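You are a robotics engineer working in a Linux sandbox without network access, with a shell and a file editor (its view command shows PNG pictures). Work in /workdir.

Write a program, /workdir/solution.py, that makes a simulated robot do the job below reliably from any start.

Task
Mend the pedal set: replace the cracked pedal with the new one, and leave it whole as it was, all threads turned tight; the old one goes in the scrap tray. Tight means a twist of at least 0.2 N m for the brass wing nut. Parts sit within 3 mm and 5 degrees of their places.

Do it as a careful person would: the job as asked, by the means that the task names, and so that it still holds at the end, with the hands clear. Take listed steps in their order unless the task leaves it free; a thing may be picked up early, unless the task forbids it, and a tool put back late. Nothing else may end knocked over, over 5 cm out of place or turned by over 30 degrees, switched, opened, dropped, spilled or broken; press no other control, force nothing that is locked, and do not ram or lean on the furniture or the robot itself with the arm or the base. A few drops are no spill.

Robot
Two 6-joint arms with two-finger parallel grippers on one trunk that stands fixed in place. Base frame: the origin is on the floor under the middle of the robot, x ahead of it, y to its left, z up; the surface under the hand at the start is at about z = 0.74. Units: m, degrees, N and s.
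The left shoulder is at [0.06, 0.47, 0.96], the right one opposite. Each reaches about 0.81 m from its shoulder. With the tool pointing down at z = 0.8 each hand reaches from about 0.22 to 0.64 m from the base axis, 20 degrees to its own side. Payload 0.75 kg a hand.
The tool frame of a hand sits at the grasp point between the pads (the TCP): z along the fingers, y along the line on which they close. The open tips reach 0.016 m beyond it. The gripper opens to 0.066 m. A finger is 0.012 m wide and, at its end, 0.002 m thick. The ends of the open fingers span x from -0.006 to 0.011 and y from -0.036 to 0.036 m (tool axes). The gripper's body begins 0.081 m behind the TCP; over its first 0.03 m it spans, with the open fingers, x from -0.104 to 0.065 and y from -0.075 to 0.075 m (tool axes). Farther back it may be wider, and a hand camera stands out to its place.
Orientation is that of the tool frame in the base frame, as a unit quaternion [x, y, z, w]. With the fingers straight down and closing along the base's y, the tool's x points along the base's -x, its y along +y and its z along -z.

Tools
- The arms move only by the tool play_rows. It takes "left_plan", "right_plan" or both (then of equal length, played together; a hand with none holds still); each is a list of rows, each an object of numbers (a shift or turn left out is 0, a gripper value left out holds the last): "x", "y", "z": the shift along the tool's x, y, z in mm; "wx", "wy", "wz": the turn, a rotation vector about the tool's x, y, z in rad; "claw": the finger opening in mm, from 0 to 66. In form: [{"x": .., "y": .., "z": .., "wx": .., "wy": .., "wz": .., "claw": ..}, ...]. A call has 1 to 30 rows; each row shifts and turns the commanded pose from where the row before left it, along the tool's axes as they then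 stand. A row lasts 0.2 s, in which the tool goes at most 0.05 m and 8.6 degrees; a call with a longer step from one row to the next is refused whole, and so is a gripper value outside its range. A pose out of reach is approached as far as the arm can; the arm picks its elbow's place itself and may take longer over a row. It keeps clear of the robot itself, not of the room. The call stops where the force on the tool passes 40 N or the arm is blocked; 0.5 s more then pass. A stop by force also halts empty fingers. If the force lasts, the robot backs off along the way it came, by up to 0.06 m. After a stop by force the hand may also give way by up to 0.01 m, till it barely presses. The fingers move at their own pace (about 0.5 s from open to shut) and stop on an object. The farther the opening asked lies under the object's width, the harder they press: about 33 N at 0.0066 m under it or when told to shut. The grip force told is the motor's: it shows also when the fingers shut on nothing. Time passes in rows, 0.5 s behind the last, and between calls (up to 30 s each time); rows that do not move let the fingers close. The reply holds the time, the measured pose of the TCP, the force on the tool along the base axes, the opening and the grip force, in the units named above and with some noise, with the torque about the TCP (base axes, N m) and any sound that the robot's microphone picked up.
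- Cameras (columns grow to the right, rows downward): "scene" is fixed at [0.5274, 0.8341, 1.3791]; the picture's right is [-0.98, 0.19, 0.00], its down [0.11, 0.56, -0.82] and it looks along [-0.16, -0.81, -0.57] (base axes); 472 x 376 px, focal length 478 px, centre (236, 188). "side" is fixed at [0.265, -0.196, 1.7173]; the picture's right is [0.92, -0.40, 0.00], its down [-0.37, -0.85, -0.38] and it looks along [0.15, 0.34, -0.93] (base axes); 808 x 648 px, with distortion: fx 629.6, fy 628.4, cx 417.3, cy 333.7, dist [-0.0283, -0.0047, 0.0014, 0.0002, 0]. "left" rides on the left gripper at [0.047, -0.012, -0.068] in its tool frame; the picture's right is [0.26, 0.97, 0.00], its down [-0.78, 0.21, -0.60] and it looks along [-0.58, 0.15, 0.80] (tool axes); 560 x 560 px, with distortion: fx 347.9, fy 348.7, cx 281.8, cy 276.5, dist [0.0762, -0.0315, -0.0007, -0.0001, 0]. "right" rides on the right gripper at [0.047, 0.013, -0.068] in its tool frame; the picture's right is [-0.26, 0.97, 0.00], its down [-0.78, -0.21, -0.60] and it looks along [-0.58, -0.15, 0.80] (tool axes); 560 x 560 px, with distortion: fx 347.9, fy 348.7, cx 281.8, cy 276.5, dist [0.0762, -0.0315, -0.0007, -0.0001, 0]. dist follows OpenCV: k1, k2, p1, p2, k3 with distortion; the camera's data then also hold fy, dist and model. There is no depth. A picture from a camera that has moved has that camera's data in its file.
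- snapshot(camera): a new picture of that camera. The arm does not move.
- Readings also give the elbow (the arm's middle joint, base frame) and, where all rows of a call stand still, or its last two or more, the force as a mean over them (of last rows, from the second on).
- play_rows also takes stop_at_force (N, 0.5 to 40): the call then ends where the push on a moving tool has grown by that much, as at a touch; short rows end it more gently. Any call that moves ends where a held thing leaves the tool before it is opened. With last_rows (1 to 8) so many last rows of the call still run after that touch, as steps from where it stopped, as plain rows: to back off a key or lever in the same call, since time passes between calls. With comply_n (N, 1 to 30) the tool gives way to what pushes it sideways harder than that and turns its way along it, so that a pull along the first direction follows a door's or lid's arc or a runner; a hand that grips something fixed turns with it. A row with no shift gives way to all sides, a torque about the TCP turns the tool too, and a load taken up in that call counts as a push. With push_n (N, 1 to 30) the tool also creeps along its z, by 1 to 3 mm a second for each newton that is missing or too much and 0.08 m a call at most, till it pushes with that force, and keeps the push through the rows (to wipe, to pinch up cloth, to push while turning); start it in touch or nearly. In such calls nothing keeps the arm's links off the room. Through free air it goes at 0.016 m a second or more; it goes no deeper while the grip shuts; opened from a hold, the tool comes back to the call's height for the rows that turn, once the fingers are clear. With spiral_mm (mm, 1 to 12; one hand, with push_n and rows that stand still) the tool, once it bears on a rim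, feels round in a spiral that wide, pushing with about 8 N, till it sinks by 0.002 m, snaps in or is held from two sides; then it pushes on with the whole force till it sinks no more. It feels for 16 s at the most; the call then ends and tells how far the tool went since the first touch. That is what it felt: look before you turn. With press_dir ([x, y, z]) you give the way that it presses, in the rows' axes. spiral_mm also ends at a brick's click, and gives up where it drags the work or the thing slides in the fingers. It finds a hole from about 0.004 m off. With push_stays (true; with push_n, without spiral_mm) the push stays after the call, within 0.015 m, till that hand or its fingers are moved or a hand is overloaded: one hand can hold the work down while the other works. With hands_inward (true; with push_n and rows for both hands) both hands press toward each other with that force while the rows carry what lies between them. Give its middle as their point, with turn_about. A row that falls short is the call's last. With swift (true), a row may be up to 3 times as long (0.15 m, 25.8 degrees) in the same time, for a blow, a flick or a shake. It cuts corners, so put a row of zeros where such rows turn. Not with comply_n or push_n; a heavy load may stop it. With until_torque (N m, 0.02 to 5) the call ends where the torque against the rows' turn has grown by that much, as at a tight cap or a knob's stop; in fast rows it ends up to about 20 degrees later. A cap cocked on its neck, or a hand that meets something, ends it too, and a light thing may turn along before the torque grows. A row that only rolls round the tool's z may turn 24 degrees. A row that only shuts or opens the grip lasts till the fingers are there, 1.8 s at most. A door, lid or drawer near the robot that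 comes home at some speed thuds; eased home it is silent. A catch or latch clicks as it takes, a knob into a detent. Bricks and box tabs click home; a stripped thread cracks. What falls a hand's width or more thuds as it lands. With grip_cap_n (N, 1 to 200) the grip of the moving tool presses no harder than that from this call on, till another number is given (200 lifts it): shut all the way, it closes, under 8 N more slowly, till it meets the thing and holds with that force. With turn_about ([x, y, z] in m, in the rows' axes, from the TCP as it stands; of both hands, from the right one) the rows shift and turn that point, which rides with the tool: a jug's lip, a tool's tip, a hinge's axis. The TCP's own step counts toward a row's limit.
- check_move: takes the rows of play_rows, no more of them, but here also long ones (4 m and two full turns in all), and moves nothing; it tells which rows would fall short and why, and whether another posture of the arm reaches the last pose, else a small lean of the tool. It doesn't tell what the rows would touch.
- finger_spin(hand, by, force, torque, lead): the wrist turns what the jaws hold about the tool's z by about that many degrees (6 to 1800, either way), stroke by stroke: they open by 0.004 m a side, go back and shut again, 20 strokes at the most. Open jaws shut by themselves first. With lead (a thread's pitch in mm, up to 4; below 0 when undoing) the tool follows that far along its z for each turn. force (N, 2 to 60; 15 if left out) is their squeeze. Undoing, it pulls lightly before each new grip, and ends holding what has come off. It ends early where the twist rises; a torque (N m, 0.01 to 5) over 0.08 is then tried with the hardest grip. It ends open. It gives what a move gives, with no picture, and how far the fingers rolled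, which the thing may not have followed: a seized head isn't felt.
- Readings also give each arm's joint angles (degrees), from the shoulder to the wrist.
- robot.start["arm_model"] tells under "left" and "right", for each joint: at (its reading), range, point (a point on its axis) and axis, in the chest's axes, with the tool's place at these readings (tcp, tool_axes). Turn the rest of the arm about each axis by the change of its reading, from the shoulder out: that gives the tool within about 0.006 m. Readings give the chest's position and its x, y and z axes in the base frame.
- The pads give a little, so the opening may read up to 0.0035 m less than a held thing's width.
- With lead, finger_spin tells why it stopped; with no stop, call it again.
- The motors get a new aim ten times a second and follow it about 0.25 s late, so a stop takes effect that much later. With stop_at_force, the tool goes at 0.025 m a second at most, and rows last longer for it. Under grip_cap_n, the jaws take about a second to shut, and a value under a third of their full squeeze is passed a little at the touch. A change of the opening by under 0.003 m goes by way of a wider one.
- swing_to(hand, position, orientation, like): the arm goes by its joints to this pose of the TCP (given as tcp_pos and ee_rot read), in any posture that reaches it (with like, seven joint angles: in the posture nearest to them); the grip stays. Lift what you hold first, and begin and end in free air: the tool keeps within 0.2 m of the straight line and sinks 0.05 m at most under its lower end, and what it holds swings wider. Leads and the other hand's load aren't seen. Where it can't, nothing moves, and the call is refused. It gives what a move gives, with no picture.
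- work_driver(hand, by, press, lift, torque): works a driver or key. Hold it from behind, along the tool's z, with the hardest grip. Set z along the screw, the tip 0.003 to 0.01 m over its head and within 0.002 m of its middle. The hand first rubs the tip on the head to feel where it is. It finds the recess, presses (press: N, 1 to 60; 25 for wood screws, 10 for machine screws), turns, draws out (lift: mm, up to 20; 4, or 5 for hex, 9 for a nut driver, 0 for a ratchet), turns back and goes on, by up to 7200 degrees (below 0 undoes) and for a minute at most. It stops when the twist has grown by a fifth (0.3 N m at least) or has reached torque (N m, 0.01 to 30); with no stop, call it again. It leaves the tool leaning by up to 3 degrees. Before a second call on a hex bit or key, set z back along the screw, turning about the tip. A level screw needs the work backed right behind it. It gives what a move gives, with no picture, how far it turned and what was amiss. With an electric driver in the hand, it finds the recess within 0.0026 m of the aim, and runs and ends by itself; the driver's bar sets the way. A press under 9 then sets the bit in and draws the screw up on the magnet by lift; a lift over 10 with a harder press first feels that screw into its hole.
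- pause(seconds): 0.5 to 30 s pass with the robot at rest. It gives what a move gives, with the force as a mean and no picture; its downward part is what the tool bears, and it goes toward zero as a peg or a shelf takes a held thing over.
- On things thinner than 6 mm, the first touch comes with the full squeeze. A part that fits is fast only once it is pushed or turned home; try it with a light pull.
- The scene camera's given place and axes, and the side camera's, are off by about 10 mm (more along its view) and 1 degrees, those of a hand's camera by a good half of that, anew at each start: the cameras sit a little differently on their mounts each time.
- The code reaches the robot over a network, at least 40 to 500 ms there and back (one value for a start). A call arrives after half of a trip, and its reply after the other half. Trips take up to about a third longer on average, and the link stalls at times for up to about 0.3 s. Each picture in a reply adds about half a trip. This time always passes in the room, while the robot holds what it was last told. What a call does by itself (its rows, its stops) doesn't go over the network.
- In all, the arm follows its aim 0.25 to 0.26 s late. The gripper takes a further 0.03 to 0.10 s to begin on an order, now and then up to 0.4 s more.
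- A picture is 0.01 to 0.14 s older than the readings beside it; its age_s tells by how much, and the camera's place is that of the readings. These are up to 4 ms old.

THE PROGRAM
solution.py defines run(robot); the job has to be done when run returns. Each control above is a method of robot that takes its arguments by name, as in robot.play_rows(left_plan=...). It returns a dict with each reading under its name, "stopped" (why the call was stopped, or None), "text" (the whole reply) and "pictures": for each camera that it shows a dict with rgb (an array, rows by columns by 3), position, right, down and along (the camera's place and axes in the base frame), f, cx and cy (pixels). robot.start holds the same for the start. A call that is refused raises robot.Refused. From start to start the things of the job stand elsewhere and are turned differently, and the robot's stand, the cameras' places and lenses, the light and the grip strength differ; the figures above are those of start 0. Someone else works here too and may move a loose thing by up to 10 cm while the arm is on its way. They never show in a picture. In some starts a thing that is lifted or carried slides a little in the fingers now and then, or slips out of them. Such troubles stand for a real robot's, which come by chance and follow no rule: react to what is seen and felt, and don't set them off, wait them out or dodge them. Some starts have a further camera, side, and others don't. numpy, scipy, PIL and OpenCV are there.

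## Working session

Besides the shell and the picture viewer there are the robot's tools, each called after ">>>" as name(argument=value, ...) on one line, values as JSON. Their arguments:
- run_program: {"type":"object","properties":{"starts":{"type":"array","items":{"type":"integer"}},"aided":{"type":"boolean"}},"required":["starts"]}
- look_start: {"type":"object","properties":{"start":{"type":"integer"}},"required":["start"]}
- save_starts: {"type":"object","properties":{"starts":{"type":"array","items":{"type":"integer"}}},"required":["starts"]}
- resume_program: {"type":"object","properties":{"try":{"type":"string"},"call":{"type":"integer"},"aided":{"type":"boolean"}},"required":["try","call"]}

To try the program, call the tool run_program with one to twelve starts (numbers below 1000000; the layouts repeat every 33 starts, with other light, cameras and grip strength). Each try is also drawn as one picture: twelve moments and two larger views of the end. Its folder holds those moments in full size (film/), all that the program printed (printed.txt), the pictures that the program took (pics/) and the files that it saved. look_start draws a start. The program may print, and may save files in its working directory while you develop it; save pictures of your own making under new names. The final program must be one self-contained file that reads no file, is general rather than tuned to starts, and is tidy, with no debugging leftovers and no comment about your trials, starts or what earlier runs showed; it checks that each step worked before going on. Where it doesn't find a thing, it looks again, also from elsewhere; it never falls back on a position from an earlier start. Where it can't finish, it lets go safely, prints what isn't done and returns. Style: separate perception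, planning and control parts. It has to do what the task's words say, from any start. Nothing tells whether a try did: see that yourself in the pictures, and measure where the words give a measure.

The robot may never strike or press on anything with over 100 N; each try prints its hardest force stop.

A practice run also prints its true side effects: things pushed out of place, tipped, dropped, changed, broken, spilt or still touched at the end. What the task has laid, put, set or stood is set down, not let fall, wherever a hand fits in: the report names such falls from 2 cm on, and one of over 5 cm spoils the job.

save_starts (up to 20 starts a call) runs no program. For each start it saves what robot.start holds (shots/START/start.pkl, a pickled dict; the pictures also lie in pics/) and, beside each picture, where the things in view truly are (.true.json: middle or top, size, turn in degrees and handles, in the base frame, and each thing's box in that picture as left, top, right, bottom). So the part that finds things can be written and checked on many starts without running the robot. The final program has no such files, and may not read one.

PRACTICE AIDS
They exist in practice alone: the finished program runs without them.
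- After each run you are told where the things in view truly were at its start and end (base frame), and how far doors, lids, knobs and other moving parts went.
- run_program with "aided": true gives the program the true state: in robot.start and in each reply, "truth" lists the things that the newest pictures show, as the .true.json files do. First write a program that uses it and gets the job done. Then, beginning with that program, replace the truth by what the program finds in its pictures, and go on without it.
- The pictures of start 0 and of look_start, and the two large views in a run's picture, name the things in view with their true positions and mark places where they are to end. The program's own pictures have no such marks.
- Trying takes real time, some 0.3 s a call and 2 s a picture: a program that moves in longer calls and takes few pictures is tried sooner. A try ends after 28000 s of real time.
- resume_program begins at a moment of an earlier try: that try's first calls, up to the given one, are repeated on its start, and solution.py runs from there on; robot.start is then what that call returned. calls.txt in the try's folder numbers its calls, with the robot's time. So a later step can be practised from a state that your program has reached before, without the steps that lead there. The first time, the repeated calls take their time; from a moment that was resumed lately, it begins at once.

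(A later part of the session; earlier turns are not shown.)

```bash
cd /workdir && cat src/h_planning.py src/m_arm.py
```

```text
# ======================================================================================
# Planning: viewpoints, grips, places and routes
# ======================================================================================

HOVER = 0.055
CLEAR_HEIGHT = BENCH + HANDLE_TOP + 0.02
EASY_REACH = 0.47


def hand_points(width):
    """Points on the fingers, the camera and the gripper's body, in tool axes."""
    fingers = [(x, side * (width / 2 + out), z) for side in (-1, 1)
               for z, out, ends in ((FINGER_TIP, 0.001, (-0.005, 0.008)),
                                    (0.0, 0.009, (-0.009, 0.011)),
                                    (-0.03, 0.022, (-0.02, 0.018)),
                                    (-0.06, 0.035, (-0.03, 0.025))) for x in ends]
    camera = list(product((0.03, 0.07), (-0.035, 0.0, 0.035), [-0.055]))
    body = list(product(np.linspace(-0.104, 0.065, 6), np.linspace(-0.075, 0.075, 5), [-0.081]))
    return np.array(fingers + camera + body)


def gap_to(points, things):
    """The least distance from the points to the solids of the things."""
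    least = np.inf
    for shape, pose in things:
        low, high = np.array(shape.solids).transpose(1, 0, 2)
        p = apply(inv(pose), points)[:, None]
        outside = np.maximum(np.maximum(low - p, p - high), 0)
        least = min(least, np.linalg.norm(outside, axis=2).min())
    return least


def overhang(T):
    """How far the hand reaches over the back of the zone, where an instruction card leans."""
    points = apply(T, hand_points(OPEN))
    return max(0.0, (points[:, 0] - 0.62 - 0.36 * (points[:, 2] - BENCH)).max())


def viewpoints(arm, target, distances, pitches, leans):
    """Tool poses in free air from which the camera has the target above the fingertips."""
    for yaw, distance, pitch, lean in product(range(-180, 180, 20), distances, pitches, leans):
        R = downward([0, 0, 0], rad(yaw), rad(pitch))[:3, :3] @ rotation([rad(lean), 0, 0])
        T = frame(R, target - R @ apply(arm.mount, distance * unit([0, -0.2, 1])))
        if (arm.chain.stretch(T) < -0.012 and T[0, 3] > 0.2 and not overhang(T)
                and apply(T, hand_points(OPEN))[:, 2].min() > CLEAR_HEIGHT):
            yield T


def overviews(arm, points, distance):
    """Viewpoints that show the points well, the best first, each from another side."""
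    def cost(T):
        uv = arm.lens.pixels(apply(inv(T @ arm.mount), points))
        sight = points.mean(0) - apply(T, arm.mount[:3, 3])
        turn = norm(rotvec(T[:3, :3].T @ now[:3, :3]))
        return (-4 * sample(arm.lens.free, uv).mean() + unit(sight)[2] + 2 * norm(sight)
                + 0.15 * turn)

    now, given = arm.pose, []
    choices = viewpoints(arm, points.mean(0), (distance, 1.25 * distance), (-12, 0, 12, 24, 34),
                         (-15, 0, 15))
    for T in sorted(choices, key=cost):
        if all(abs(wrap(yaw_of(T) - yaw)) > rad(50) for yaw in given) and arm.margin(T) > 0.01:
            given.append(yaw_of(T))
            yield T


def calibration_views(arm, target, count=6):
    """The viewpoints that tell most about the joints' offsets, in a handy order."""
    def knowledge(T):
        _, J = arm.chain.forward(arm.solve(T), True)
        turn = J[3:]
        move = J[:3] + np.cross(turn.T, target - T[:3, 3]).T
        J = np.c_[np.r_[move, turn], np.eye(6)[:, [0, 1, 5]]] / np.repeat([0.0006, 0.003], 3)[:, None]
        return J.T @ J

    choices = list(viewpoints(arm, target, (0.24, 0.3), (0, 14, 26), (-16, 0, 16)))
    choices = [T for T in choices[::max(1, len(choices) // 90)] if arm.margin(T) > 0.012]
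    gains = [knowledge(T) for T in choices]
    known, picked = np.diag(np.r_[OFFSET_SPREAD, 1, 1, 1] ** -2.0), []
    while gains and len(picked) < count:
        k = int(np.argmax([np.linalg.slogdet(known + gain)[1] for gain in gains]))
        known = known + gains.pop(k)
        picked.append(choices.pop(k))
    picked.sort(key=lambda T: arm.solve(T)[5])
    return picked if arm.joints[5] < 0 else picked[::-1]


def grips(kind, pitches=(0,), leans=(0,), alongs=(0.0,), flip_cost=0.0):
    """Ways to hold a thing, each with its cost: the tool's pose in the thing's frame."""
    pads = shift(z=FINGER_TIP - 0.004)
    lowest = apply(kind.grip, hand_points(kind.opening))[:, 2].min()
    for flip, pitch, lean, along in product((0, 1), pitches, leans, alongs):
        turn = rotation([0, 0, flip * np.pi]) @ rotation([0, rad(pitch), 0])
        grip = kind.grip @ shift(along) @ pads @ frame(turn @ rotation([rad(lean), 0, 0])) @ inv(pads)
        sunk = lowest - apply(grip, hand_points(kind.opening))[:, 2].min()
        yield (flip * flip_cost + (abs(pitch) + 3 * abs(lean)) / 15 + abs(along) / 0.05,
               raised(grip, max(0.0, sunk - 0.0005)))


def grip_works(arm, kind, T, things, clearance=0.004):
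    return (max(arm.chain.stretch(T), arm.chain.stretch(raised(T, HOVER))) < -0.005
            and gap_to(apply(T, hand_points(kind.opening)), things) > clearance
            and arm.margin(T) > 0.005)


def choose_grip(arm, kind, choices, stations, clearance=0.004):
    """The cheapest grip that works at each station (a pose, the things round it), with its cost."""
    best = (np.inf, None)
    for cost, grip in sorted(choices, key=lambda choice: choice[0]):
        if cost < best[0] and all(grip_works(arm, kind, pose @ grip, things, clearance)
                                  for pose, things in stations):
            rolls = np.array([arm.solve(pose @ grip)[5] for pose, _ in stations])
            cost += (0.3 * abs(np.diff(rolls)).sum() + 0.05 * abs(rolls[0] - arm.joints[5])
                     + 60 * max(overhang(pose @ grip) for pose, _ in stations))
            best = min(best, (cost, grip), key=lambda choice: choice[0])
    return best


def places(bench, arm, kind, things, source, yaws):
    """Poses on the bench with room for a thing and in easy reach, the best first."""
    room, found = bench.room(things), []
    half = int(np.linalg.norm(kind.shape.corners[..., :2], axis=2).max() / bench.CELL) + 2
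    for yaw in yaws:
        turned = level(0, 0, 0, yaw)
        mask = fill_hulls(np.zeros((2 * half + 1,) * 2, np.uint8),
                          apply(turned, kind.shape.corners)[..., :2] / bench.CELL + half)
        gap = cv2.erode(room, mask, borderValue=0)[::2, ::2]
        spots, gap = bench.grid[::2, ::2][gap > 0.011], gap[gap > 0.011]
        reach = np.linalg.norm((spots + apply(turned, kind.grip[:3, 3]) - arm.chain.shoulder)[:, :2],
                               axis=1)
        cost = (3 * np.maximum(reach - EASY_REACH, 0) + 8 * np.maximum(0.025 - gap, 0)
                + np.linalg.norm(spots[:, :2] - source[:2, 3], axis=1)
                + 0.02 * abs(wrap(yaw - yaw_of(source))))
        found += [(c, *spot, yaw) for c, spot in zip(cost, spots)]
    found = np.array(sorted(found)).reshape(-1, 5)[:, 1:]
    while len(found):
        yield level(*found[0])
        found = found[abs(found - found[0]).max(1) > 0.01]


def routes(start, goal):
    """Ways to slide a thing over the bench, as lists of poses close together."""
    move, turn = (goal - start)[:2, 3], wrap(yaw_of(goal) - yaw_of(start))
    t = np.linspace(0, 1, int(max(norm(move) / 0.02, abs(turn) / rad(4))) + 3)
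    paces = (t, np.sin(t * np.pi / 2), 1 - np.cos(t * np.pi / 2))
    for k, (x, y, yaw) in enumerate(product(paces, repeat=3)):
        yield [level(*(start[:2, 3] + move * [a, b]), BENCH, yaw_of(start) + turn * c)
               for a, b, c in zip(x, y, yaw)]


def tightness(bench, room, shape, route):
    """The least room that a thing has along a route, less that which it lacks at its ends."""
    gaps = [room[bench.footprint([(shape, pose)]) > 0].min(initial=1.0) for pose in route]
    return float(np.mean(np.maximum(0.025 - np.array(gaps), 0) ** 2)), min(gaps)


def best_route(bench, shape, start, goal, things):
    """The route with most room, and the least gap along it."""
    room = bench.room(things, edge=False)
    route = min(routes(start, goal), key=lambda route: tightness(bench, room, shape, route)[0])
    return route, tightness(bench, room, shape, route)[1]


def work_pose(tray):
    """Where the housing is in easy reach of both hands, with room for a pedal beside the tray."""
    tray_edge = apply(tray, TRAY.shape.corners)[..., 1].max()
    return level(0.355, float(np.clip(tray_edge + 0.225, 0.025, 0.095)), BENCH, -np.pi / 2)


def plan_slide(bench, arms, pose, things):
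    """Hand, grip and route that slide a far pedal to where the right hand can lift it, or None."""
    def shortfall(T):
        return np.linalg.norm(apply(T, wrists) - right.shoulder, axis=1).min() - right.span

    right = arms["right"].chain
    wrists = [apply(raised(grip, HOVER), [0, 0, -right.hand_length])
              for _, grip in grips(PEDAL, (-20, 0, 20))]
    room, plans = bench.room(things, edge=False), []
    least = min(0.012, tightness(bench, room, PEDAL.shape, [pose])[1])
    steps = np.arange(-0.14, 0.141, 0.02)
    goals = [shift(x, y) @ pose @ level(0, 0, 0, rad(turn))
             for x, y, turn in product(steps, steps, (0, -20, 20, -40, 40))]
    goals = [(max(shortfall(T), -0.04) + 0.1 * norm(untwist(inv(pose) @ T) * [1, 1, 0, 0, 0, 0.2]), T)
             for T in goals if shortfall(T) < shortfall(pose) - 0.015]
    goals = [(cost, next(routes(pose, T))) for cost, T in sorted(goals, key=lambda goal: goal[0])]
    goals = [goal for goal in goals if tightness(bench, room, PEDAL.shape, goal[1])[1] >= least]
    choices = sorted(grips(PEDAL, range(-40, 41, 10), (0, -12, 12), (-0.055, 0, 0.06, 0.08, 0.1)),
                     key=lambda choice: choice[0])
    for hand, arm in arms.items():
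        usable = (choice for choice in choices if grip_works(arm, PEDAL, pose @ choice[1], things))
        for grip_cost, grip in islice(usable, 12):
            for cost, route in goals:
                if (all(grip_works(arm, PEDAL, T @ grip, things) for T in route[::-3])
                        and abs(arm.solve(route[-1] @ grip) - arm.solve(pose @ grip))[5] < 2):
                    plans.append((cost + 0.004 * grip_cost, hand, grip, route))
                    break
    return min(plans, key=lambda plan: plan[0])[1:] if plans else None


# ======================================================================================
# Control: one arm
# ======================================================================================

ROW_KEYS = ("x", "y", "z", "wx", "wy", "wz")


class Stuck(Exception):
    """The job cannot go on."""


class Retry(Exception):
    """A step went wrong in a way that a new look and a new try may mend."""


class Dropped(Retry):
    """What the fingers held has slipped out."""


class Arm:
    """Knows where its tool truly is, and allows for the sag and friction of its soft joints."""

    def __init__(self, robot, hand):
        self.robot, self.hand = robot, hand
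        chest = frame(np.array(robot.start["chest axes"]).T, robot.start["chest position"])
        self.chain = Chain(robot.start["arm_model"][hand], chest)
        self.offsets = np.zeros(6)
        self.mount = camera_mount(hand)
        self.slack = np.zeros(6)        # the joints' aims beyond their sag, within friction's play
        self.strain = np.zeros(6)       # and beyond that, where the tool is held back
        self.picture_shifts = []
        self.lens = None
        self.load = None                # the name of the thing in the fingers
        self.held = np.eye(4)           # and its frame in tool axes
        self.take(robot.start)

    def take(self, reply):
        def told(name):
            return reply[f"{self.hand}_{name}"]

        self.read = frame(Rotation.from_quat(told("ee_rot")).as_matrix(), told("tcp_pos"))
        self.joints = self.chain.inverse(self.read, rad(told("joint angles"))[Chain.JOINTS])
        self.width = told("gripper_width")
        self.force, self.torque = np.array(told("force")), np.array(told("wrist_torque"))
        self.stopped = reply.get("stopped")
        if self.stopped:
            self.slack[:] = self.strain[:] = 0

    @property
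    def pose(self):
        return self.chain.forward(self.joints + self.offsets)

    @property
    def load_pose(self):
        return self.pose @ self.held

    def play(self, rows, **options):
        self.take(self.robot.play_rows(**{self.hand + "_plan": rows}, **options))
        if self.load and self.width < KINDS[self.load].width - 0.005:
            raise Dropped(f"the {self.load} slipped out")

    def claw(self, width):
        self.load = None
        self.play([{"claw": 1000 * width}])

    def look(self):
        view = View(self.robot.snapshot(camera=self.hand)["pictures"][self.hand])
        told = view.pose @ inv(camera_mount(self.hand))
        self.picture_shifts.append(told[:3, 3] - self.read[:3, 3])
        told[:3, 3] -= np.median(self.picture_shifts, 0)
        view.joints = self.chain.inverse(told, self.joints)
        view.width = self.width
        return self.settle(view)

    def settle(self, view):
        """Give the view the camera's pose as best known, and leave the fingers out of it."""
        view.tool = self.chain.forward(view.joints + self.offsets)
        view.mount, view.pose = self.mount, view.tool @ self.mount
        view.clear()
        hide_fingers(view, self.mount, view.width)
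        return view

    def solve(self, T):
        """The joint readings at which the tool truly is at T."""
        seed = self.joints + self.offsets
        turned = self.chain.forward(seed)
        z = T[:3, 2]
        lean = rotation(np.cross(turned[:3, 2], z) / max(0.5, np.sqrt((1 + turned[:3, 2] @ z) / 2)))
        q = self.chain.inverse(frame(lean @ turned[:3, :3], T[:3, 3]), seed)
        q = self.chain.inverse(T, self.chain.roll_to(q, T)) - self.offsets
        q[5] = wrap(q[5])
        return q

    def margin(self, T):
        """How far the pose is from being out of reach; 0.01 m counts as much as 5 degrees."""
        if self.chain.stretch(T) > 0:
            return -self.chain.stretch(T)
        q = self.solve(T)
        room = np.minimum(q - self.chain.limits[:, 0], self.chain.limits[:, 1] - q).min()
        return min(-self.chain.stretch(T), room * 0.01 / rad(5))

    def path(self, T, step, joints=None):
        """Joint readings along the straight way to T; the last joint turns evenly."""
        joints = self.joints if joints is None else joints
        q, way = joints + self.offsets, []
        start, T = self.chain.forward(q), self.chain.within_reach(T)
        goal = self.solve(T)
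        swing = np.arccos(np.clip(start[:3, 2] @ T[:3, 2], -1, 1))
        roll = goal[5] - joints[5]
        turn = np.hypot(abs(roll) + abs(goal[0] - joints[0]), swing)
        count = int(max(norm(T[:3, 3] - start[:3, 3]) / step, turn / rad(6.5))) + 1
        for t in np.arange(1, count) / count:
            now = self.chain.forward(q)
            z = unit(start[:3, 2] + t * (T[:3, 2] - start[:3, 2]))
            there = frame(rotation(np.cross(now[:3, 2], z)) @ now[:3, :3],
                          start[:3, 3] + t * (T[:3, 3] - start[:3, 3]))
            q = self.chain.inverse(self.chain.within_reach(there), q)
            q[5] = joints[5] + self.offsets[5] + t * roll
            way.append(q - self.offsets)
        return way + [goal]

    def lag(self, q):
        """How far the joints' aims lie from their readings at rest: middle and half range."""
        arm = norm((apply(self.chain.forward(q), [0, 0, -0.15]) - self.chain.shoulder)[:2])
        return (rad([0, -2.3 * arm, -0.55, 0, 0, 0]),
                rad([0.27, 1.5 * arm, 0.43, 0.18, 0.13, 0.4]))

    def follow(self, way, lead=1.0):
        """Play a list of joint readings; `lead` is the share of the friction's play taken up."""
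        while way and not self.play_part(way[:24], lead):
            way = way[24:]

    def play_part(self, way, lead):
        q, before, slack = self.joints, self.joints, self.slack.copy()
        aims = [q + self.lag(q)[0] + slack]
        for goal in way:
            sag, band = self.lag(goal)
            push = np.clip((goal - q) / rad(0.12), -1, 1)
            slack = np.clip(slack + lead * (push * band - abs(push) * slack), -band, band)
            q = goal
            aims.append(q + sag + slack)
        if self.play_aims(np.array(aims) + self.strain):
            return True
        ahead, moved = slack + q - self.joints, self.joints - before
        seen = np.clip(ahead, -band, band)
        sure = 0.7 * np.clip((abs(moved) - rad(0.15)) / rad(0.3), 0, 1)
        self.slack = seen + sure * (np.where(slack * moved > 0, np.sign(moved) * band, seen) - seen)
        self.strain += ahead - self.slack
        return False

    def play_aims(self, aims):
        """Move the joints' aims from the first of the list through the rest; True if stopped."""
        poses, rows = [self.chain.forward(q) for q in aims], []
        for last, aim in zip(poses, poses[1:]):
            move = untwist(inv(last) @ aim)
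            parts = int(max(norm(move[:3]) / 0.049, norm(move[3:]) / rad(8.4))) + 1
            for k in range(parts):
                part = untwist(inv(blend(last, aim, k / parts)) @ blend(last, aim, (k + 1) / parts))
                rows.append(dict(zip(ROW_KEYS, map(float, np.r_[1000 * part[:3], part[3:]]))))
        for k in range(0, len(rows), 30):
            self.play(rows[k:k + 30])
            if self.stopped:
                return True
        return False

    def relax(self):
        """Take back what the aims have run ahead since the strain was last set to zero."""
        rest = self.joints + self.lag(self.joints)[0]
        self.play_aims(np.linspace(rest + self.slack + self.strain, rest, 4))
        self.slack[:] = self.strain[:] = 0

    def miss(self, T):
        error = untwist(inv(self.pose) @ T)
        return max(norm(error[:3]), 0.06 * norm(error[3:]))

    def resistance(self, since):
        """How much farther the aim has run ahead of the tool than when the strain was `since`."""
        return norm(self.chain.forward(self.joints, True)[1][:3] @ (self.strain - since))

    def go(self, T, within=None, step=0.03):
        """Go straight to T, and with `within` correct until that near or held back."""
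        self.follow(self.path(T, step))
        strain = self.strain.copy()
        for _ in range(5 if within else 0):
            if self.stopped or self.miss(T) < within or self.resistance(strain) > 0.005:
                break
            self.follow(self.path(T, step), lead=0.7)

    def bring(self, pose, within=None, step=0.03):
        """The same for the thing in the fingers."""
        self.go(pose @ inv(self.held), within, step)

    def creep(self, T, within):
        """Edge toward T in steps so small that what is dragged along does not overshoot."""
        for _ in range(30):
            if self.stopped or (left := self.miss(T)) < within:
                break
            self.follow(self.path(blend(self.pose, T, min(1.0, 0.003 / left)), 0.001), lead=0.7)
            if DEBUG > 1: print('     creep', untwist(inv(T) @ self.pose) * 1e3, self.force)

    def go_by(self, poses, step=0.03):
        way = [self.joints]
        for T in poses:
            way += self.path(T, step, way[-1])
        self.follow(way[1:])

    def travel(self, T, height=CLEAR_HEIGHT + FINGER_TIP, step=0.04):
        """Go to T; where it is not straight above or below, no lower than `height` on the way."""
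        now = self.pose
        if norm((T - now)[:2, 3]) < 0.012 and norm(rotvec(now[:3, :3].T @ T[:3, :3])) < rad(6):
            return self.go(T, step=step)
        first = [raised(now, height - now[2, 3])] if now[2, 3] < height - 0.003 else []
        last = [raised(T, height - T[2, 3])] if T[2, 3] < height - 0.003 else []
        self.go_by(first + last + [T], step)

    def roll(self, angle):
        """Turn the last joint alone, about the tool's z."""
        count = int(abs(angle) / rad(22)) + 1
        self.play([{"wz": angle / count}] * count)
        self.slack[5] = self.lag(self.joints)[1][5] * np.sign(angle) * self.chain.roll_sense
```

```bash
cd /workdir && cat src/n_skills.py src/o_fitting.py src/p_threads.py
```

```text
# ======================================================================================
# Control: looking, taking and laying down
# ======================================================================================

CARRY_HEIGHT = BENCH + STUD_TOP + 0.012


class Hands:
    """Both arms, and what they can do with any of the things."""

    def __init__(self, robot):
        self.scene = Scene()
        self.arms = {hand: Arm(robot, hand) for hand in ("left", "right")}
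        self.calibrated = set()
        self.early_views = []           # kept until the two arms agree on where things are
        for hand, arm in self.arms.items():
            view = View(robot.start["pictures"][hand])
            view.joints, view.width = arm.joints, arm.width
            arm.mount = find_mount(hand, [view], arm.width)[0]
            arm.lens = arm.settle(view)

    def park(self, arm):
        T = downward([0.3, arm.chain.shoulder[1], 1.0])
        if norm((T - arm.pose)[:3, 3]) > 0.03:
            arm.travel(T, BENCH + 0.19)

    def use(self, hand):
        """The arm, with the other one out of its way."""
        self.park(self.arms["left" if hand == "right" else "right"])
        return self.arms[hand]

    def look(self, arm, T=None):
        """A view, from T if that is given; it also tells how a held thing now sits."""
        if T is not None:
            arm.travel(T)
            if not arm.load and arm.width < OPEN - 0.003:
                arm.claw(OPEN)
        view = arm.look()
        if arm.load:
            arm.held = find_held(view, KINDS[arm.load], arm.held)
            hide_held(view, KINDS[arm.load], arm.held)
        if self.early_views is None:
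            self.scene.bench.note(view)
        else:
            self.early_views.append((arm, view))
        return view

    def seek(self, arm, name):
        """Find a thing on the bench: where it was, or else anywhere in the zone."""
        kind, guess = self.scene.kind(name), self.scene.poses.get(name)
        jitter = STEADY if arm.hand in self.calibrated else SHAKY
        turn = rad(80) if guess is not None and name in ("housing", "cover") else np.pi
        if guess is None and (seen := find(arm.lens, kind, jitter=SHAKY)):
            guess = seen.pose
        patch = np.array(list(product((-0.13, 0.13), (-0.13, 0.0, 0.13), [0.0])))
        stations = sorted((np.array([0.45, y, BENCH]) for y in (-0.26, -0.03, 0.2)),
                          key=lambda p: abs(p[1] - (arm.chain.shoulder[1] / 2 if guess is None
                                                    else guess[1, 3])))
        aimed = guess is not None
        for _ in range(7):
            if not aimed and not stations:
                break
            points = (apply(guess, kind.shape.corners).reshape(-1, 3) if aimed
                      else stations.pop(0) + patch)
            distance = 0.17 if kind is NUT and aimed else 0.29
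            seen = None
            for T in islice(overviews(arm, points, distance), 2):
                seen = find(self.look(arm, T), kind, guess, 0.13 if aimed else 0.25, turn, jitter,
                            self.scene.twins(name))
                if seen:
                    break
            if DEBUG: print(' seek', name, aimed, seen and (seen.pose[:2, 3] * 1e3, '%.1f' % np.degrees(yaw_of(seen.pose)), '%.2f' % seen.whole))
            if seen and (seen.whole > 0.85 or aimed and norm((seen.pose - guess)[:2, 3]) < 0.02):
                self.scene.poses[name] = seen.pose
                self.scene.bench.claim(kind.shape, seen.pose)
                return seen.pose
            aimed, guess = seen is not None, seen.pose if seen else guess
        raise Stuck(f"the {name} is not to be found")

    def calibrate(self, arm, name):
        """Learn the camera's mount and the joints' offsets from views all round a thing."""
        kind = self.scene.kind(name)
        for _ in range(3):
            guess = self.seek(arm, name)
            views = [self.look(arm, T) for T in calibration_views(arm, apply(guess, [0, 0, 0.04]))]
            if len(views) < 4:
                break
            arm.mount = find_mount(arm.hand, views, arm.width)[0]
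            result = find_offsets(arm.chain, arm.mount, arm.offsets,
                                  [arm.settle(view) for view in views], kind, guess)
            if result:
                arm.offsets, self.scene.poses[name] = result
                self.calibrated.add(arm.hand)
                return [arm.settle(view) for view in views]
        raise Stuck(f"the {arm.hand} hand's camera gives no steady view of the {name}")

    def agree(self, name, seen_by):
        """Let both arms see one thing, and set their first joints' offsets so that they agree.

        `seen_by` tells for each thing which hand has found it. The map of the bench begins here.
        """
        scene, arms = self.scene, self.arms
        right = self.seek(self.use("right"), name)
        left = self.seek(self.use("left"), name)
        turns = first_joint_offsets([arms["left"].chain, arms["right"].chain], [left, right])
        if turns is None:
            raise Retry(f"the hands do not agree where the {name} is")
        scene.bench, moves = BenchMap(), {}
        for hand, turn in zip(("left", "right"), turns):
            before = arms[hand].pose
            arms[hand].offsets[0] += turn
            moves[hand] = arms[hand].pose @ inv(before)
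        for thing, hand in {**seen_by, name: "left"}.items():
            scene.poses[thing] = moves[hand] @ scene.poses[thing]
            scene.bench.claim(KINDS[thing].shape, scene.poses[thing])
        for arm, view in self.early_views:
            scene.bench.note(arm.settle(view))
        self.early_views = None

    def still_there(self, arm, name):
        """Look from close by whether a thing is where it was, and note its exact place."""
        name = "housing" if name in self.scene.seated else name
        kind, guess, view = self.scene.kind(name), self.scene.poses[name], self.look(arm)
        if name == "housing":
            pose, fit = track([view], kind.shape, guess, (20, 12, 8, 5, 3, 2))
            if DEBUG: print('  track share %.2f n %d' % (fit.share, fit.count), fit.x * 1e3, fit.spread * 1e3)
            pose = pose if fit.share > 0.6 and fit.count > 30 else None
        else:
            seen = find(view, kind, guess, 0.02, rad(12))
            pose = seen.pose if seen else None
            if DEBUG and seen: print('  recheck', name, untwist(inv(guess) @ pose)[[0, 1, 5]] * 1e3)
        if pose is None:
            hover = arm.pose
            pose = self.seek(arm, name)
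            if norm(untwist(inv(guess) @ pose) * [1, 1, 1, 0.1, 0.1, 0.1]) > 0.006:
                return False
            arm.travel(hover)
        self.scene.poses[name] = pose
        return True

    def reach_round(self, arm, name, grip):
        """Bring the open fingers round a thing."""
        arm.claw(KINDS[name].opening)
        arm.travel(raised(self.scene.pose(name) @ grip, HOVER))
        if not self.still_there(arm, name):
            raise Retry(f"the {name} was not where it had been")
        T = self.scene.pose(name) @ grip
        arm.go(raised(T, 0.022), within=0.0012)
        arm.strain[:] = 0
        arm.go(T, step=0.006)
        if not arm.stopped and arm.miss(T) < 0.008:
            arm.go(T, within=0.001, step=0.006)
        if DEBUG: print('  reach', name, untwist(inv(T) @ arm.pose) * 1e3)
        if arm.stopped or arm.miss(T) > 0.004:
            arm.relax()
            arm.go(raised(T, HOVER), step=0.02)
            raise Retry(f"the fingers do not get round the {name}")

    def pinch(self, arm, name):
        """Shut the fingers, and make sure that the thing is between them."""
        arm.claw(0)
        arm.strain[:] = 0
        if DEBUG > 1: print('  width', arm.width)
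        if abs(arm.width - KINDS[name].width) > 0.003:
            self.let_go(arm, name)
            raise Retry(f"the fingers did not get the {name}")

    def grasp(self, arm, name, grip):
        self.reach_round(arm, name, grip)
        self.pinch(arm, name)
        held, wanted = inv(arm.pose) @ self.scene.pose(name), inv(grip)
        arm.load = name
        arm.held = shift(held[0, 3] - wanted[0, 3], 0, held[2, 3] - wanted[2, 3]) @ wanted

    def let_go(self, arm, name):
        arm.claw(KINDS[name].opening)
        arm.go(raised(arm.pose, HOVER), step=0.02)

    def lift(self, arm):
        """Lift what is held straight up, until it is above all else."""
        self.scene.forget(arm.load)
        arm.go(raised(arm.pose, CARRY_HEIGHT - arm.load_pose[2, 3]), step=0.01)
        self.look(arm)

    def carry(self, arm, pose):
        """Bring the held thing to a pose, high enough on the way."""
        T = pose @ inv(arm.held)
        arm.travel(T, CARRY_HEIGHT + T[2, 3] - pose[2, 3], 0.025)

    def lay(self, arm, pose):
        name = arm.load
        self.carry(arm, raised(pose, 0.03))
        self.look(arm)
        arm.bring(raised(pose, 0.008), within=0.0015, step=0.01)
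        arm.bring(raised(pose, -0.0005), step=0.003)
        if arm.load_pose[2, 3] - pose[2, 3] > 0.002:
            arm.bring(raised(pose, -0.0005), step=0.003)
        if DEBUG: print('  lay', name, untwist(inv(pose) @ arm.load_pose) * 1e3, arm.force)
        self.scene.poses[name] = pose
        self.let_go(arm, name)

    def slide(self, arm, name, grip, route, within=0.004):
        """Slide a thing over the bench along a route that begins where it lies."""
        self.grasp(arm, name, grip)
        off = inv(route[0]) @ self.scene.poses[name]
        way = [pose @ blend(off, np.eye(4), k / len(route)) @ inv(arm.held)
               for k, pose in enumerate(route[1:], 2)]
        for k in range(0, len(way) - 1, 2):
            arm.go_by(way[k:min(k + 2, len(way) - 1)], step=0.008)
            if DEBUG > 1: print('   slide', untwist(inv(way[k:min(k + 2, len(way) - 1)][-1]) @ arm.pose) * 1e3, arm.force, np.degrees(arm.strain))
        for _ in range(5):
            arm.creep(route[-1] @ inv(arm.held), within / 2)
            if name == "housing":
                arm.held = inv(arm.pose) @ find_dragged(arm.look(), HOUSING, arm.load_pose)
            if DEBUG: print('  slid', name, untwist(inv(route[-1]) @ arm.load_pose) * 1e3, arm.force, arm.width)
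            if apart(arm.load_pose, route[-1]) < within:
                break
        self.scene.poses[name] = upright(arm.load_pose)
        arm.relax()
        self.let_go(arm, name)


# ======================================================================================
# Control: fitting parts into the housing
# ======================================================================================

# For each kind of part: the narrow places on its way down, each as the height over the bench at
# which it may catch and that at which it is through; and the points of its underside that may.
OVER_STUD = ((STUD_TOP, STUD_TOP - 0.003),)
GATES = {PEDAL: (((RIM_TOP, 0.053), (0.0435, 0.037)), [[0, -0.06, 0], [0, 0.06, 0]]),
         BAR: (OVER_STUD, [[-STUD_X, 0, 0], [STUD_X, 0, 0]]),
         COVER: (OVER_STUD, [[-STUD_X, PIVOT_Y, 0], [STUD_X, PIVOT_Y, 0]]),
         NUT: (OVER_STUD, [[0, 0, 0]])}
SEARCH = np.vstack([np.zeros((2, 2)), circle(0.0012, 6)[[0, 3, 1, 4, 2, 5]]])


def at_height(pose, height):
    return raised(pose, BENCH + height - pose[2, 3])


def load_height(arm):
    return arm.load_pose[2, 3] - BENCH


def aim(hands, arm):
    """With the part over its place, see anew how it is held and where the housing is."""
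    scene, view = hands.scene, hands.look(arm)
    if arm.load != "cover":
        pose, fit = track([view], scene.kind("housing").shape, scene.poses["housing"], (8, 5, 3, 2))
        if DEBUG: print('  aim track share %.2f n %d' % (fit.share, fit.count), fit.x * 1e3, fit.spread * 1e3)
        if fit.share > 0.6 and fit.count > 30:
            scene.poses["housing"] = pose


def rub(arm, goal, radius):
    """Move the part once round the goal, bearing lightly on what it has met."""
    T = at_height(goal, load_height(arm) - 0.001) @ inv(arm.held)
    arm.go_by([shift(*step) @ T for step in [*circle(radius, 8), (0, 0)]])


def peck(arm, goal, catch, through):
    """Lower the part at the goal, and where it catches rub it lightly round; True if it went."""
    arm.bring(at_height(goal, catch + 0.003), within=0.0007, step=0.004)
    if DEBUG: print('   above', untwist(inv(at_height(goal, catch)) @ arm.load_pose) * 1e3)
    arm.strain[:] = 0
    arm.bring(at_height(goal, through - 0.002), step=0.002)
    for radius in (0.0015, 0.0025):
        if DEBUG: print('     at', untwist(inv(at_height(goal, catch)) @ arm.load_pose) * 1e3, arm.force)
        if load_height(arm) >= through:
            rub(arm, goal, radius)
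    if load_height(arm) >= through:
        arm.relax()
    return load_height(arm) < through


def lower_home(arm, goal):
    """Lower a part that is in its guides to the goal, or as far as it goes easily."""
    radii = [0.0025, 0.0015]
    for _ in range(12):
        left, before = arm.load_pose[2, 3] - goal[2, 3], arm.pose
        if left < 0.001:
            break
        step = min(left + 0.0015, 0.01 if left < 0.03 else 0.005)
        arm.go(raised(before, -step), step=0.003)
        if DEBUG: print('   down %.1f' % (1e3 * (arm.load_pose[2, 3] - goal[2, 3])), arm.force)
        if before[2, 3] - arm.pose[2, 3] < max(0.0005, step - 0.005, step / 4):
            if left < 0.004 or not radii:
                break
            rub(arm, goal, radii.pop())


def insert(hands, arm, offset):
    """Bring the held part to a pose `offset` from its place; True if it got there."""
    scene, name = hands.scene, arm.load
    gates, points = GATES[KINDS[name]]
    over = gates[0][0] + 0.016
    hands.carry(arm, at_height(scene.place(name) @ offset, over))
    for _ in range(3):
        aim(hands, arm)
        seat = scene.place(name) @ offset
        if all(any(peck(arm, shift(*aside) @ seat, *gate) for aside in SEARCH) for gate in gates):
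            lower_home(arm, seat)
            hands.look(arm)
            high = (apply(arm.load_pose, points) - apply(seat, points))[:, 2]
            if DEBUG: print('   home', (apply(arm.load_pose, points) - apply(seat, points)).ravel() * 1e3)
            if high.mean() < 0.004 and high.max() < 0.006:
                scene.seated.add(name)
                scene.askew[name] = offset
                return True
        arm.go(raised(arm.pose, over - load_height(arm)), step=0.005)
    return False


# ======================================================================================
# Control: the wing nuts
# ======================================================================================

ON, OFF = 1, -1
PITCH, THREAD = 0.001, 0.007        # THREAD: how far over its seat a nut comes free
PAST_WINGS = 0.046                  # the opening at which the fingers can pass the wings
TIGHT = 0.42                        # N m beyond the wrist's own friction


def nut_grips(sense):
    """The two grips on the hub's flats that suit turning it on or off."""
    return [level(0, 0, 0, turn - sense * FLATS) @ NUT.grip for turn in (0, np.pi)]


def room_to_roll(arm, T, sense):
    """How far the wrist is, at T, from where a half turn of a nut best begins."""
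    return abs(arm.solve(T)[5] + sense * arm.chain.roll_sense * np.pi / 2)


def nut_grip(arm, pose, sense):
    return min(nut_grips(sense), key=lambda grip: room_to_roll(arm, pose @ grip, sense))


def reach_back(hands, arm, name, grip, before, sense):
    """After a half turn from `before`: note where the nut is now, open and go back for the next."""
    scene = hands.scene
    askew = inv(scene.place(name)) @ scene.pose(name)
    askew[:2, 3] = apply(inv(scene.place(name)), (before + arm.pose)[:3, 3] / 2)[:2]
    askew[2, 3] = np.clip(askew[2, 3] - sense * PITCH / 2, 0, THREAD)
    scene.askew[name] = askew
    if DEBUG > 1: print('   stroke', arm.width, apply(inv(scene.pose(name) @ grip), [before[:3, 3], arm.pose[:3, 3]]).ravel() * 1e3)
    arm.claw(PAST_WINGS)
    arm.roll(-sense * np.pi)
    if arm.miss(scene.pose(name) @ grip) > 0.0015:
        arm.go(scene.pose(name) @ grip, within=0.001)


def comes_away(arm):
    """Pull lightly; True if the nut follows."""
    low = arm.pose
    for _ in range(2):
        arm.go(raised(low, 0.008), step=0.004)
        if DEBUG: print('  pull', (arm.pose - low)[:3, 3] * 1e3, arm.force)
        if arm.pose[2, 3] - low[2, 3] > 0.005:
            return True
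    arm.relax()
    arm.go(low, step=0.004)
    return False


def unscrew(hands, arm, name):
    """Turn a nut off its stud by half turns, and keep hold of it."""
    grip, spare = nut_grip(arm, hands.scene.pose(name), OFF), 0
    hands.reach_round(arm, name, grip)
    for _ in range(30):
        hands.pinch(arm, name)
        before = arm.pose
        arm.roll(OFF * np.pi)
        spare += (hands.scene.pose(name) - hands.scene.place(name))[2, 3] > THREAD - PITCH / 4
        if spare % 3 == 2 and comes_away(arm):
            arm.load, arm.held = name, inv(grip)
            return
        reach_back(hands, arm, name, grip, before, OFF)
    hands.let_go(arm, name)
    raise Stuck(f"the {name} does not come off")


def tighten(arm, first, idle):
    """Turn on in small steps; True once the twist is enough, else end half a turn from `first`."""
    twists = []
    for _ in range(120):
        arm.play([{"wz": rad(2)}, {}, {}, {}])
        twists.append(arm.torque[2] - idle)
        turned = abs(arm.joints[5] - first)
        if len(twists) >= 4 and np.mean(twists[-4:]) > TIGHT:
            if DEBUG: print('  tight', '%.2f' % idle, np.array(twists), '%.0f' % np.degrees(turned), arm.width)
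            return True
        if turned > rad(235):
            break
    if DEBUG: print('  not tight', '%.2f' % idle, np.array(twists))
    arm.roll(np.pi - turned)
    return False


def screw_on(hands, arm, name):
    """Turn a nut that sits on its stud down by half turns, until it is tight."""
    grip, idle = nut_grip(arm, hands.scene.pose(name), ON), [0.15]
    if not arm.load:
        hands.reach_round(arm, name, grip)
    for stroke in range(24):
        hands.pinch(arm, name)
        before, first = arm.pose, arm.joints[5]
        arm.play([{"wz": np.pi / 30}] * 30, until_torque=0.15)
        if not arm.stopped:
            idle.append(arm.torque[2])
        elif tighten(arm, first, np.median(idle)):
            if DEBUG: print('  strokes', stroke, apply(inv(hands.scene.place(name)), arm.pose[:3, 3]) * 1e3)
            hands.let_go(arm, name)
            return
        reach_back(hands, arm, name, grip, before, ON)
    hands.let_go(arm, name)
    raise Stuck(f"the {name} does not take")
```

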